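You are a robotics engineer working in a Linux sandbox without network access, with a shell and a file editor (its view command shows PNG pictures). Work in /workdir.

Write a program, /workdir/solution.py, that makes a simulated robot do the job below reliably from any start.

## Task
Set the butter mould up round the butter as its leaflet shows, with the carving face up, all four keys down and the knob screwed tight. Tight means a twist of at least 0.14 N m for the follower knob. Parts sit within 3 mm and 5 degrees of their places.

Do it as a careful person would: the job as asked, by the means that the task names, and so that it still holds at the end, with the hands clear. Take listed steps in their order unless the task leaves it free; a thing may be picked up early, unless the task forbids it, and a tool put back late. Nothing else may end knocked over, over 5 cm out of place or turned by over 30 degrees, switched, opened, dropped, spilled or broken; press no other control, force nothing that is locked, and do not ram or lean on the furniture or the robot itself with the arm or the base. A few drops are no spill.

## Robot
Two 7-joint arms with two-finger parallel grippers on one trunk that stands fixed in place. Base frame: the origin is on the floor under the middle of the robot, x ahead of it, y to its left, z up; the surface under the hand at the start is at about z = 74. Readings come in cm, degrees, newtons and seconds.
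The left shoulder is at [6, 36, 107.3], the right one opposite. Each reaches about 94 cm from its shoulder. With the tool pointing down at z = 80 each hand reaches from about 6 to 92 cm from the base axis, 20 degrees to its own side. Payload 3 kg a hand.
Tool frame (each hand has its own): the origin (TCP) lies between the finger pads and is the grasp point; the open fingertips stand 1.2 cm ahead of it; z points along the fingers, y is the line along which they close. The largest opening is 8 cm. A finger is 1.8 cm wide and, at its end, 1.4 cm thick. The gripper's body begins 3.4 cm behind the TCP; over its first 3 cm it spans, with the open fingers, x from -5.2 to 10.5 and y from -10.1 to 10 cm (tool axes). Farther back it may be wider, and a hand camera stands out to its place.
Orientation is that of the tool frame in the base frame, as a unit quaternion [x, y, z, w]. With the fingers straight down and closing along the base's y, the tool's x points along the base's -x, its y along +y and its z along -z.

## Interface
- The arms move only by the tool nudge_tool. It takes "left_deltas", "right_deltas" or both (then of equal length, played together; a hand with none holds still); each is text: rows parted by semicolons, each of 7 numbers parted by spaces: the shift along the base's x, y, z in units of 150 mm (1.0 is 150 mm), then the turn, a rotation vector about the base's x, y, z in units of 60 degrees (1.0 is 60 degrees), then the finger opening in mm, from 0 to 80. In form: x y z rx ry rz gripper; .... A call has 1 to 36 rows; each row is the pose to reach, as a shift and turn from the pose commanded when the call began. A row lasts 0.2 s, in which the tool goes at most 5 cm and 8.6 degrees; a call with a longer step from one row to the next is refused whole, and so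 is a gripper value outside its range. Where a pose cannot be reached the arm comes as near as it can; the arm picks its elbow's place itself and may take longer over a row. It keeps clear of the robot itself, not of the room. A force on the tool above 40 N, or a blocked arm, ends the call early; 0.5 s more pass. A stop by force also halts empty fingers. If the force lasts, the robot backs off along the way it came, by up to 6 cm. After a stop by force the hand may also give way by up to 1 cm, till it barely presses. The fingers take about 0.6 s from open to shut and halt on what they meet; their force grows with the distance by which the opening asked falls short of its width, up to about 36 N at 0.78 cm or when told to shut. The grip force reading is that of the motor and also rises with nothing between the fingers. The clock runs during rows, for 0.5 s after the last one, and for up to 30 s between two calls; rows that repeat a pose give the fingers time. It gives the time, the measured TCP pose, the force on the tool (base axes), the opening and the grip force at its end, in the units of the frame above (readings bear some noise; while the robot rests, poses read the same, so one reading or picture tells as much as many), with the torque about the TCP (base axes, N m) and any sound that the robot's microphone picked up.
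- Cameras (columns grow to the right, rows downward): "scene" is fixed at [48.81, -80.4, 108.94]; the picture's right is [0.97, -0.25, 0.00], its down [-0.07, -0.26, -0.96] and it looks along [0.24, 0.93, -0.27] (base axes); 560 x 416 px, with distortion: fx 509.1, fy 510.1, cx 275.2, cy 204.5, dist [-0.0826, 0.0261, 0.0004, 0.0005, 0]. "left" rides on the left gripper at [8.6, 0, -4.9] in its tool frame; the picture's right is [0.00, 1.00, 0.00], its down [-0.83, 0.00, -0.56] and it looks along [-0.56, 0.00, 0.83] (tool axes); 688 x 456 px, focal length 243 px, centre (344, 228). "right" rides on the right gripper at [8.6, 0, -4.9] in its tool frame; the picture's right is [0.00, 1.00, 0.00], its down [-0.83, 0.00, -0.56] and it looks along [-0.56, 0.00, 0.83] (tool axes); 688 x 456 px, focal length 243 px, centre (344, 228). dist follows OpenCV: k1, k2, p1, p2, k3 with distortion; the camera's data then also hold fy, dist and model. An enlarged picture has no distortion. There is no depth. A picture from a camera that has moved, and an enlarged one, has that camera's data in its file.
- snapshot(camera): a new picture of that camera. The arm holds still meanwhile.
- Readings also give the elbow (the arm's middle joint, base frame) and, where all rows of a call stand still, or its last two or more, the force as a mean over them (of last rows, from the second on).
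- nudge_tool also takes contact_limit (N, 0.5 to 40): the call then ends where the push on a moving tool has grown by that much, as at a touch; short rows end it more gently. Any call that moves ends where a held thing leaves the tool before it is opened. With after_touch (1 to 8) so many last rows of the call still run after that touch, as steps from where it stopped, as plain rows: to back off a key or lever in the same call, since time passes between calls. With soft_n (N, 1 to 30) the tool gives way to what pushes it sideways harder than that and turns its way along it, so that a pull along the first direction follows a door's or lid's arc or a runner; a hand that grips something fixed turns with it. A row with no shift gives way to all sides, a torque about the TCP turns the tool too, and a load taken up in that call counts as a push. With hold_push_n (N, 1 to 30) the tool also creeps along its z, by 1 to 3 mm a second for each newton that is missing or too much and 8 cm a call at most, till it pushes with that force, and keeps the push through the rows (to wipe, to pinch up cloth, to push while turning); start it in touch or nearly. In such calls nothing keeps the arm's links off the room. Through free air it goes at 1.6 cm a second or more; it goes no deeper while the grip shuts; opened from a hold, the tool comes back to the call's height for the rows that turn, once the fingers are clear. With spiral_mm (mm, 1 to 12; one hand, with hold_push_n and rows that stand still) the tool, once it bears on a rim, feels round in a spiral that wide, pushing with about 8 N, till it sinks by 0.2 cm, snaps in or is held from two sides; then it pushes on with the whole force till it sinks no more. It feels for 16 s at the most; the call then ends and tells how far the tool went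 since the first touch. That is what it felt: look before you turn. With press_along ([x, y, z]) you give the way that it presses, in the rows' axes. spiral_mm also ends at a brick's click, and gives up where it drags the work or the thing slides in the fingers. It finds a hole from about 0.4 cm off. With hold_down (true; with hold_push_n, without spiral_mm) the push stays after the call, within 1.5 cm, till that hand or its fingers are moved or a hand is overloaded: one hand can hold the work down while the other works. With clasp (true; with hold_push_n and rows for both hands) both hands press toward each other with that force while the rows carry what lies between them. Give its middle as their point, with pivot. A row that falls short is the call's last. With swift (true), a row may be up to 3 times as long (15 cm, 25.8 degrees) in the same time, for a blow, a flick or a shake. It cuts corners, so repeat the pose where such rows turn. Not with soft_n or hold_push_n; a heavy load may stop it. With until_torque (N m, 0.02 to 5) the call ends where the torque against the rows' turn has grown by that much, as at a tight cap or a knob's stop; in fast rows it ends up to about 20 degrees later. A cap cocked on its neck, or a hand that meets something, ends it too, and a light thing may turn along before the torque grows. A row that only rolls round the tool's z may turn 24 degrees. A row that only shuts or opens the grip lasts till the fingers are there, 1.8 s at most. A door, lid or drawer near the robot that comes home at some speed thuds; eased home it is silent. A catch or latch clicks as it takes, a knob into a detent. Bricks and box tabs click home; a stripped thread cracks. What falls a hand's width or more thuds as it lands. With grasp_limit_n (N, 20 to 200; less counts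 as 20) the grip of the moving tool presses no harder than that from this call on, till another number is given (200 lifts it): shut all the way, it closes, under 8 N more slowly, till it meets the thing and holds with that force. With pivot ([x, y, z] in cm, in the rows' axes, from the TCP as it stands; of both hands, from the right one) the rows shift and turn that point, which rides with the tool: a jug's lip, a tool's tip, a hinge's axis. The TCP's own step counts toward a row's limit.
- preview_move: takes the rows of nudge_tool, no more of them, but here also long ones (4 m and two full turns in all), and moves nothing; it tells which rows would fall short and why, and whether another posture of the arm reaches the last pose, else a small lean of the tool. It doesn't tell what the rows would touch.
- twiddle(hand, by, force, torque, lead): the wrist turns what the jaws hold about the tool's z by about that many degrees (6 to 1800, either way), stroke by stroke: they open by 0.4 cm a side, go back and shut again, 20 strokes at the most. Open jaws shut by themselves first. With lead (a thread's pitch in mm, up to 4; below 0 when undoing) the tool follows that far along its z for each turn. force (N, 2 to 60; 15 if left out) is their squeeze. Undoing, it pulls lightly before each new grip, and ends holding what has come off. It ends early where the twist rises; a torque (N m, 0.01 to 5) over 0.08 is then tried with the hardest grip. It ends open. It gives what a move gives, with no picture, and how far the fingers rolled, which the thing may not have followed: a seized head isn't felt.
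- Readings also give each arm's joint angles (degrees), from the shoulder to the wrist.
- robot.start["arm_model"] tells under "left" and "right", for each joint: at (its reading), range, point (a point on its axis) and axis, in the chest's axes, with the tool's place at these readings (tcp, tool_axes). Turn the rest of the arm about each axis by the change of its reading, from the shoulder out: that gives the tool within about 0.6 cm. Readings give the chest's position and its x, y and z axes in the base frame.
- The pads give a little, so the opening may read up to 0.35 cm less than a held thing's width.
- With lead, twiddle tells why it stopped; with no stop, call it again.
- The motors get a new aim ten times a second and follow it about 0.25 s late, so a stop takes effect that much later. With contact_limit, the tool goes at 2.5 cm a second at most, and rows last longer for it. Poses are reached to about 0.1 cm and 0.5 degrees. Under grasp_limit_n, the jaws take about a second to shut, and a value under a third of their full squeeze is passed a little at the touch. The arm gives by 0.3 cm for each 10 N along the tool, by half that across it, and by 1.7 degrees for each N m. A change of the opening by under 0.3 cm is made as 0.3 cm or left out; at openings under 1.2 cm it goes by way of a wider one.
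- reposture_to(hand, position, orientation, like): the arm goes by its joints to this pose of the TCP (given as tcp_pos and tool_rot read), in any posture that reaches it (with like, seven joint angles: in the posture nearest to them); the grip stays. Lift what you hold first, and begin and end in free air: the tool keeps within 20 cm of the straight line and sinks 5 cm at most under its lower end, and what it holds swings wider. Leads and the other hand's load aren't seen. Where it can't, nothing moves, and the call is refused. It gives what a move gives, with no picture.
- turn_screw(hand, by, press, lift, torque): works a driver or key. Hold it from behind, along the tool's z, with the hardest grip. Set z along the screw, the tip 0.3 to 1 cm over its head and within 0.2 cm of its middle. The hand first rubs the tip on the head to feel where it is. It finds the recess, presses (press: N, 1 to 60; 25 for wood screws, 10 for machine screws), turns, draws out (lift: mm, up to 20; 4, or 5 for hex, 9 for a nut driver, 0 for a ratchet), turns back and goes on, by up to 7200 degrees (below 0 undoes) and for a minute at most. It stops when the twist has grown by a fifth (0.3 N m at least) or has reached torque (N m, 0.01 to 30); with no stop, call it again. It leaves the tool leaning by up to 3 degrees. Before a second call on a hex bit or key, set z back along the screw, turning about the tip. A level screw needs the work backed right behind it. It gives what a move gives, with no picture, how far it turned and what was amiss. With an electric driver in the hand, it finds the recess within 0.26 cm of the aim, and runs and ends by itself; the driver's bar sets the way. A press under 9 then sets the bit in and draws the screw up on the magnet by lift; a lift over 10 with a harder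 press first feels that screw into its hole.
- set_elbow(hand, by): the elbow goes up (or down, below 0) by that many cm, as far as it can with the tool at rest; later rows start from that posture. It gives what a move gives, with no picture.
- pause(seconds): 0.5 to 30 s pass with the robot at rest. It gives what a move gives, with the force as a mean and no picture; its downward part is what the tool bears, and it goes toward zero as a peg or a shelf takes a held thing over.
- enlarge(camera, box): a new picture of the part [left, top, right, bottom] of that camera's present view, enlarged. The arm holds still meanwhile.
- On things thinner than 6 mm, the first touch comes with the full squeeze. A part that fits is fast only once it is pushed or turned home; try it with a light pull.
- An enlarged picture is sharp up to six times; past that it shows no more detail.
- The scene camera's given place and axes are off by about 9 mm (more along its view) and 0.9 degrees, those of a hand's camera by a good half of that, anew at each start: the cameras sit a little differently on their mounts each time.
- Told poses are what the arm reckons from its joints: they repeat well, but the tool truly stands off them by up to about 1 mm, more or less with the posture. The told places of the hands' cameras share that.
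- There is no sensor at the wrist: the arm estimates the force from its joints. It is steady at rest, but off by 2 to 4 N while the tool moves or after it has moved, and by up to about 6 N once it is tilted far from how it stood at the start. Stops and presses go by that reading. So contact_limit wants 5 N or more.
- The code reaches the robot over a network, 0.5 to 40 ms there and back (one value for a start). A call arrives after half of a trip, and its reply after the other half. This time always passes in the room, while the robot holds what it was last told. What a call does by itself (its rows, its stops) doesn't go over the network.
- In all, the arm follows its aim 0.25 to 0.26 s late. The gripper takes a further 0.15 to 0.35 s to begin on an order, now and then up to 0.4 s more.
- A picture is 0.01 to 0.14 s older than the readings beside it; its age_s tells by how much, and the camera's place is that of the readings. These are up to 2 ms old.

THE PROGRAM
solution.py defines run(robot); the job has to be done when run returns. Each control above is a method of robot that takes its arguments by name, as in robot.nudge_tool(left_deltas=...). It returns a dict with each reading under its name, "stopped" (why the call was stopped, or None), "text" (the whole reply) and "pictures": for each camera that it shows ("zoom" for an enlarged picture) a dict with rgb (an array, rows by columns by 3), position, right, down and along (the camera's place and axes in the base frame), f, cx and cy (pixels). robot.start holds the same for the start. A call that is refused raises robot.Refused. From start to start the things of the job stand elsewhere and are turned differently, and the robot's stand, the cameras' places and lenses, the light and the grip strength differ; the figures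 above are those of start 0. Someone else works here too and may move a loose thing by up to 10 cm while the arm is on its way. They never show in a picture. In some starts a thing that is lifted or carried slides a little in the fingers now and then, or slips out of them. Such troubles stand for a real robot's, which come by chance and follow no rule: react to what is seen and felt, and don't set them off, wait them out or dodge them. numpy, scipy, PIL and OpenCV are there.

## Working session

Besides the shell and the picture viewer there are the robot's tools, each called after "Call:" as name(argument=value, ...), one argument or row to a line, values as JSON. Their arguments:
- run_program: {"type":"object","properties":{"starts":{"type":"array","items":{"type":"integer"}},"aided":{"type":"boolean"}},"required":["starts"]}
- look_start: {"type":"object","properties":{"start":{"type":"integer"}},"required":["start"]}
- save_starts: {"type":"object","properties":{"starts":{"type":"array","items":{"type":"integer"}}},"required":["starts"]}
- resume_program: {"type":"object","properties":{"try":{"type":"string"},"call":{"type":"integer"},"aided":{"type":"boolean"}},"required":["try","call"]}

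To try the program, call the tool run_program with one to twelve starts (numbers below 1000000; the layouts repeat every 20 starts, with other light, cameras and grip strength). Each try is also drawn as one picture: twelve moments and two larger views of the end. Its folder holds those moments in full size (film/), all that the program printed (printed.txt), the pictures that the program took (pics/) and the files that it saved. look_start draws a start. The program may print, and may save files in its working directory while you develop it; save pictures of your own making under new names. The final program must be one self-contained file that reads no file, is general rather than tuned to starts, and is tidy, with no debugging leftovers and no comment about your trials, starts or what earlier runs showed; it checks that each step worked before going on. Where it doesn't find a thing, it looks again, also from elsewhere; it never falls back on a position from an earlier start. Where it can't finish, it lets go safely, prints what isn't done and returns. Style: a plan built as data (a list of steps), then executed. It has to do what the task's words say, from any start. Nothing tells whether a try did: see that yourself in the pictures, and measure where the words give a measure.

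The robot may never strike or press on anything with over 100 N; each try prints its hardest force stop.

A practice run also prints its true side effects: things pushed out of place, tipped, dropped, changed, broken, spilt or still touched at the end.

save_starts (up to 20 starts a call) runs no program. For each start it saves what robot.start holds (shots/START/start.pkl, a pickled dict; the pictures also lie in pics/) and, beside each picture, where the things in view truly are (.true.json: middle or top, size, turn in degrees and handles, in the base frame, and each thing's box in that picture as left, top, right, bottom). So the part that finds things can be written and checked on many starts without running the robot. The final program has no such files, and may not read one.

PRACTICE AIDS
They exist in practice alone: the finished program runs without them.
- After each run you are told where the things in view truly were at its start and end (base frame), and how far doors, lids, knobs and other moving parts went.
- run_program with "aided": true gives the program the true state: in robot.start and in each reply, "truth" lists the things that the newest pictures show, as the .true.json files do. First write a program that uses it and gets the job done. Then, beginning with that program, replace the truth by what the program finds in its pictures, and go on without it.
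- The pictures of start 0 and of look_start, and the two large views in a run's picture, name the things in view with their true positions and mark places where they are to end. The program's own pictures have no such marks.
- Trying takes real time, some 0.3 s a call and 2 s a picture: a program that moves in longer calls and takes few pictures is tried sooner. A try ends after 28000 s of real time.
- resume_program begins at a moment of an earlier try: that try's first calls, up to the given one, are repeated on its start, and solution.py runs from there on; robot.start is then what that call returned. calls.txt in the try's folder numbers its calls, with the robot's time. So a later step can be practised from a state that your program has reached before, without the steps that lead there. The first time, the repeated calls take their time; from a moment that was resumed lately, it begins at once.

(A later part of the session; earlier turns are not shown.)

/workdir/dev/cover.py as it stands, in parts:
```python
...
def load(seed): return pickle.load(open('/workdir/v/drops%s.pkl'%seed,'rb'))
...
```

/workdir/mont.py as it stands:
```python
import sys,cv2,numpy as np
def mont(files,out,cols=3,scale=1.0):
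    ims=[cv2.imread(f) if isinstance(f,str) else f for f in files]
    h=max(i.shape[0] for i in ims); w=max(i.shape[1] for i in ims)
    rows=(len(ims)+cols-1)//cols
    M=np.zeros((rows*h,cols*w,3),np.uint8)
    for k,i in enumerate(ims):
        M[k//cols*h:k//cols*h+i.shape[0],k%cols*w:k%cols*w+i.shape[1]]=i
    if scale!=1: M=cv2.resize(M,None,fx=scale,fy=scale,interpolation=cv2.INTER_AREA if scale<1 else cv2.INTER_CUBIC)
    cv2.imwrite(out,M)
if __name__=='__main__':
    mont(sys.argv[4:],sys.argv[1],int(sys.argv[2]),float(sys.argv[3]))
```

View /workdir/v/a.png

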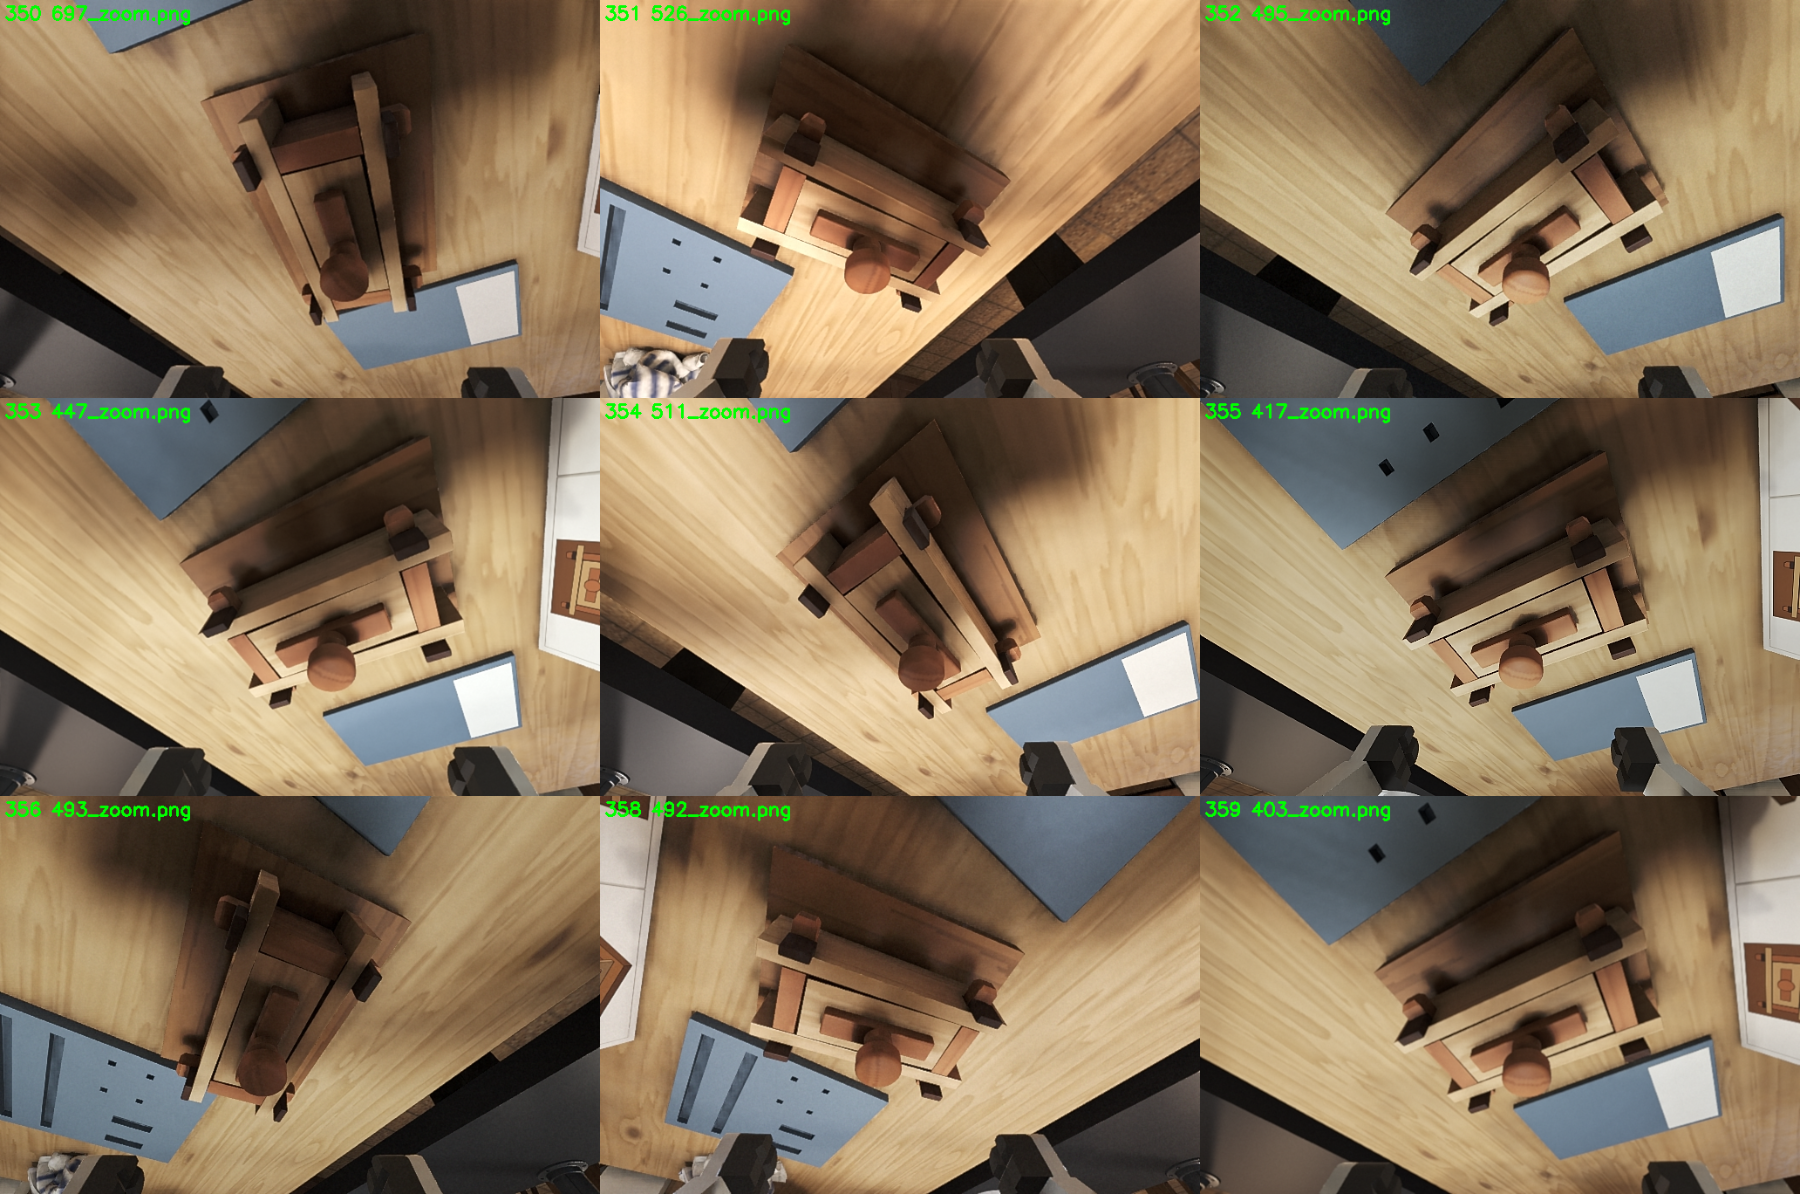

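View /workdir/v/b.png

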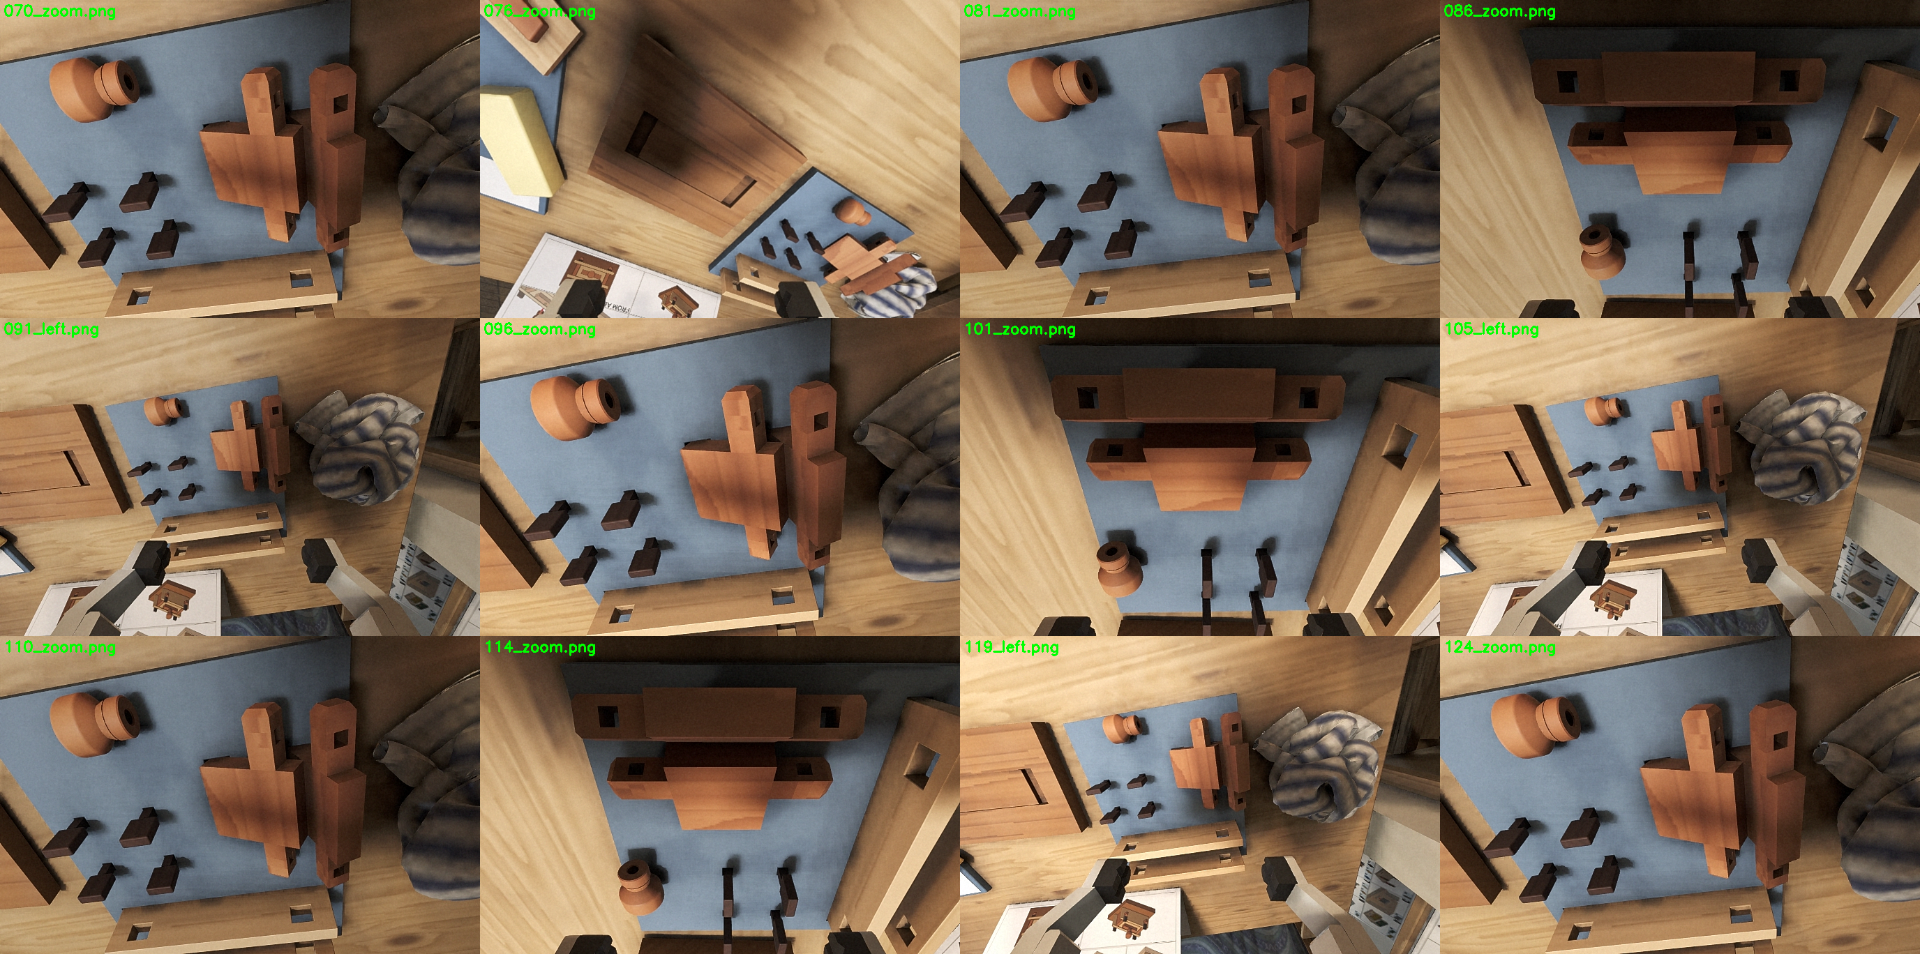

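```bash
cd /workdir; export OMP_NUM_THREADS=1; head -5 runs/086_start351/calls.txt | cut -c1-150; grep -m2 pause runs/086_start351/calls.txt | cut -c1-150; for s in 350 351 352 353 354 355 356 358 359; do echo $s $(grep -c twiddle runs/086_start$s/calls.txt) $(grep twiddle runs/086_start$s/calls.txt | tail -1 | cut -c1-260); done; cat runs/086_start351/pics/526_zoom.json | head -c 600
python3 - <<'E'
import cv2,glob,json,numpy as np,sys
sys.path.insert(0,'/workdir')
from mont import mont
SOLE={350:(68.8,10.2),351:(57.8,-9.8),352:(65.8,.7),353:(63.1,7.2),354:(65.6,.7),355:(65.5,.6),356:(59.5,-6.3),358:(64.4,-.6),359:(66.1,1.1)}
ims=[]
for s,xy in SOLE.items():
    p=sorted(glob.glob(f'/workdir/runs/086_start{s}/pics/*.png'),key=lambda f:int(f.split('/')[-1].split('_')[0]))
    n=[int(f.split('/')[-1].split('_')[0]) for f in p]
    gap=next(i for i in range(20,len(n)-1) if n[i+1]-n[i]>=9 and i>34)
    print(s,n[gap-8:gap+2])
E
```

```text
1 1.6 s nudge_tool
2 3.2 s nudge_tool
3 3.3 s snapshot
4 3.3 s snapshot
5 8.5 s nudge_tool
122 254.4 s pause
126 260.6 s pause
350 5 632 1686.3 s twiddle
351 5 469 996.3 s twiddle
352 5 439 931.4 s twiddle
353 5 394 828.1 s twiddle
354 5 455 946.5 s twiddle
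355 5 365 778.0 s twiddle
356 5 438 874.7 s twiddle
358 5 435 937.5 s twiddle
359 5 353 762.1 s twiddle
{"position": [64.53, -22.78, 103.08], "right": [-0.8922, -0.4516, 0.0072], "down": [-0.3421, 0.686, 0.6421], "along": [-0.2949, 0.5705, -0.7666], "f": 313.8, "cx": 305.9, "cy": 294.3, "age_s": 0.023}350 [112, 114, 116, 118, 122, 125, 127, 129, 132, 232]
351 [114, 118, 120, 123, 126, 134, 136, 138, 140, 233]
352 [117, 121, 123, 126, 129, 136, 138, 140, 143, 159]
353 [100, 102, 105, 107, 111, 113, 116, 118, 120, 133]
354 [112, 115, 117, 119, 123, 126, 128, 130, 133, 236]
355 [110, 112, 114, 116, 121, 123, 125, 129, 131, 148]
356 [126, 128, 130, 132, 137, 139, 141, 143, 146, 234]
358 [108, 110, 112, 114, 119, 121, 123, 126, 128, 176]
359 [96, 98, 100, 103, 108, 110, 113, 115, 117, 134]
```

```bash
cd /workdir; export OMP_NUM_THREADS=1; python3 - <<'E'
import cv2,glob,json,numpy as np,sys
sys.path.insert(0,'/workdir')
from mont import mont
SOLE={350:(68.8,10.2),351:(57.8,-9.8),352:(65.8,.7),353:(63.1,7.2),354:(65.6,.7),355:(65.5,.6),356:(59.5,-6.3),358:(64.4,-.6),359:(66.1,1.1)}
LAST={350:232,351:233,352:159,353:133,354:236,355:148,356:234,358:176,359:134}
ims=[]
def miss(f,xy):
    c=json.load(open(f[:-4]+'.json')); p,a=np.array(c['position']),np.array(c['along']); return np.linalg.norm((p+a*(77-p[2])/a[2])[:2]-xy)
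for s,xy in SOLE.items():
    p=sorted(glob.glob(f'/workdir/runs/086_start{s}/pics/*.png'),key=lambda f:int(f.split('/')[-1].split('_')[0]))
    q=[f for f in p if int(f.split('/')[-1].split('_')[0])<LAST[s] and 'scene' not in f and miss(f,xy)<10]
    im=cv2.imread(q[-1]); cv2.putText(im,f'{s} {q[-1].split("/")[-1]}',(5,22),0,0.7,(0,255,0),2); ims.append(cv2.resize(im,(480,318)))
p=sorted(glob.glob('/workdir/runs/086_start353/pics/*.png'),key=lambda f:int(f.split('/')[-1].split('_')[0]))
for f in (p[-34],p[-28],p[-18]):
    im=cv2.imread(f); cv2.putText(im,f'353 {f.split("/")[-1]}',(5,22),0,0.7,(0,255,255),2); ims.append(cv2.resize(im,(480,318)))
mont(ims,'/workdir/v/a.png',4)
E
cmp solution.py runs/086_start359/solution.py && echo same
```

```text
same
```

View /workdir/v/a.png

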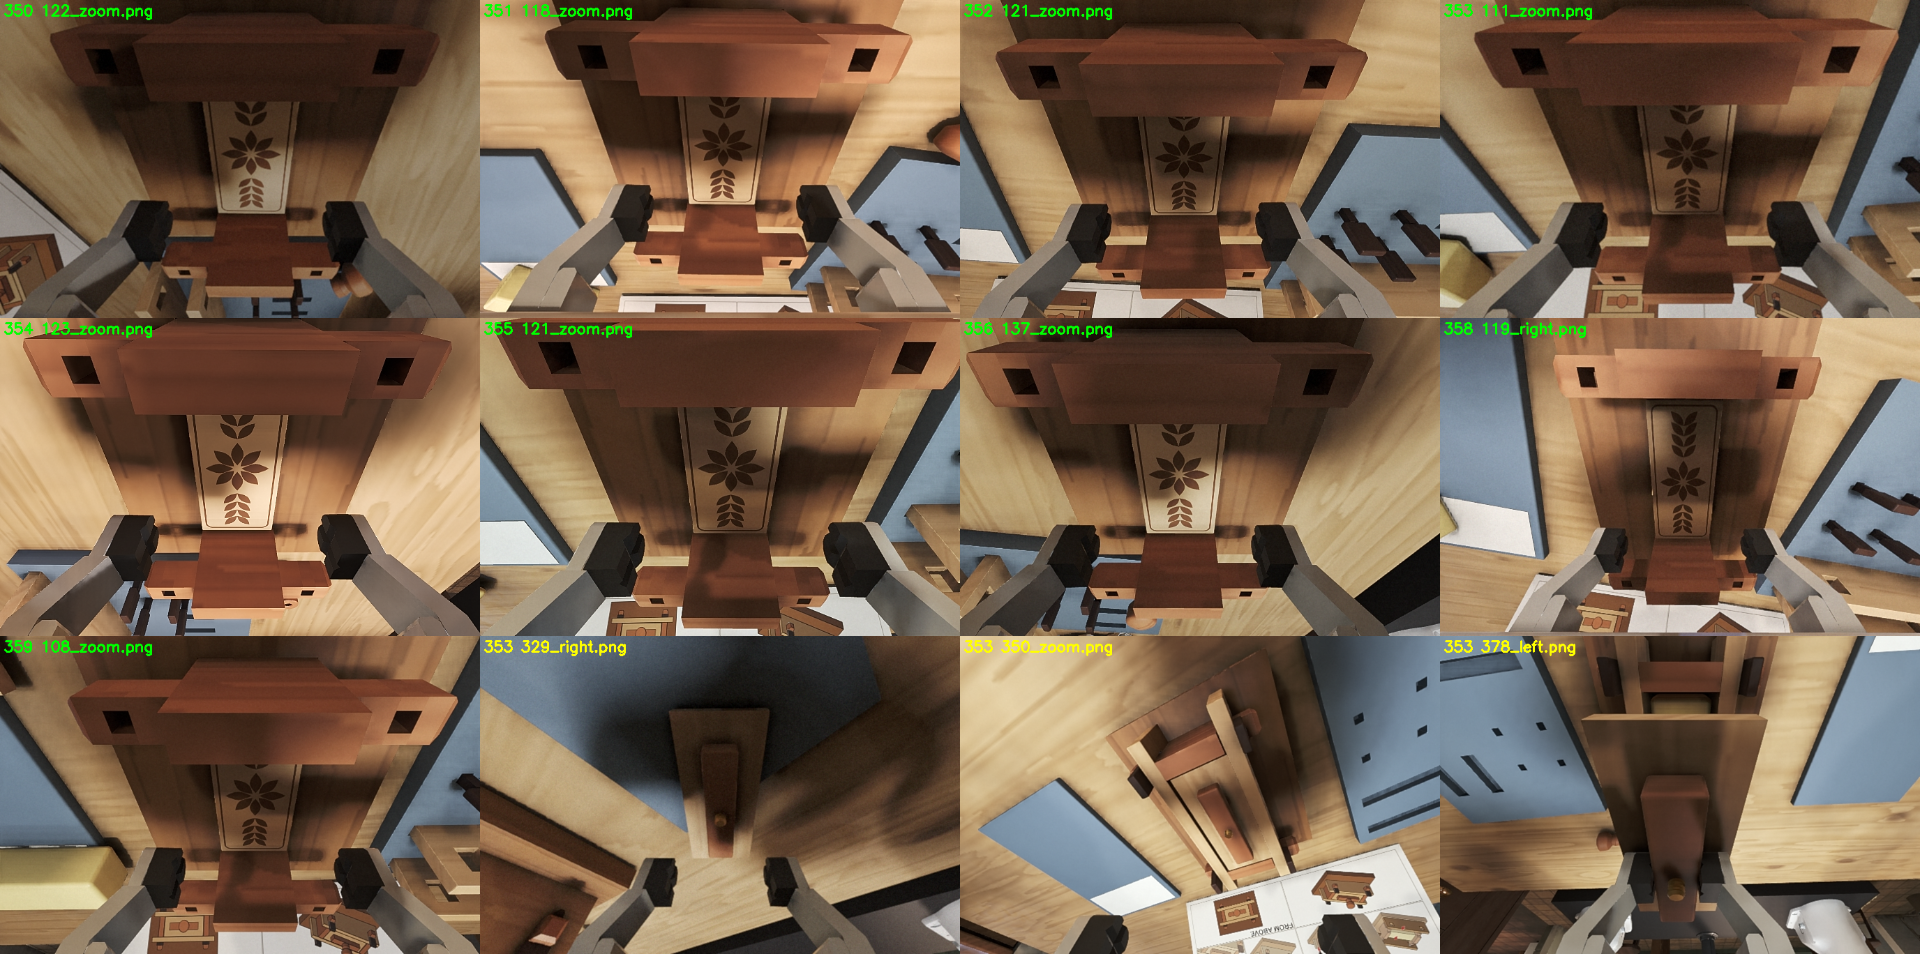

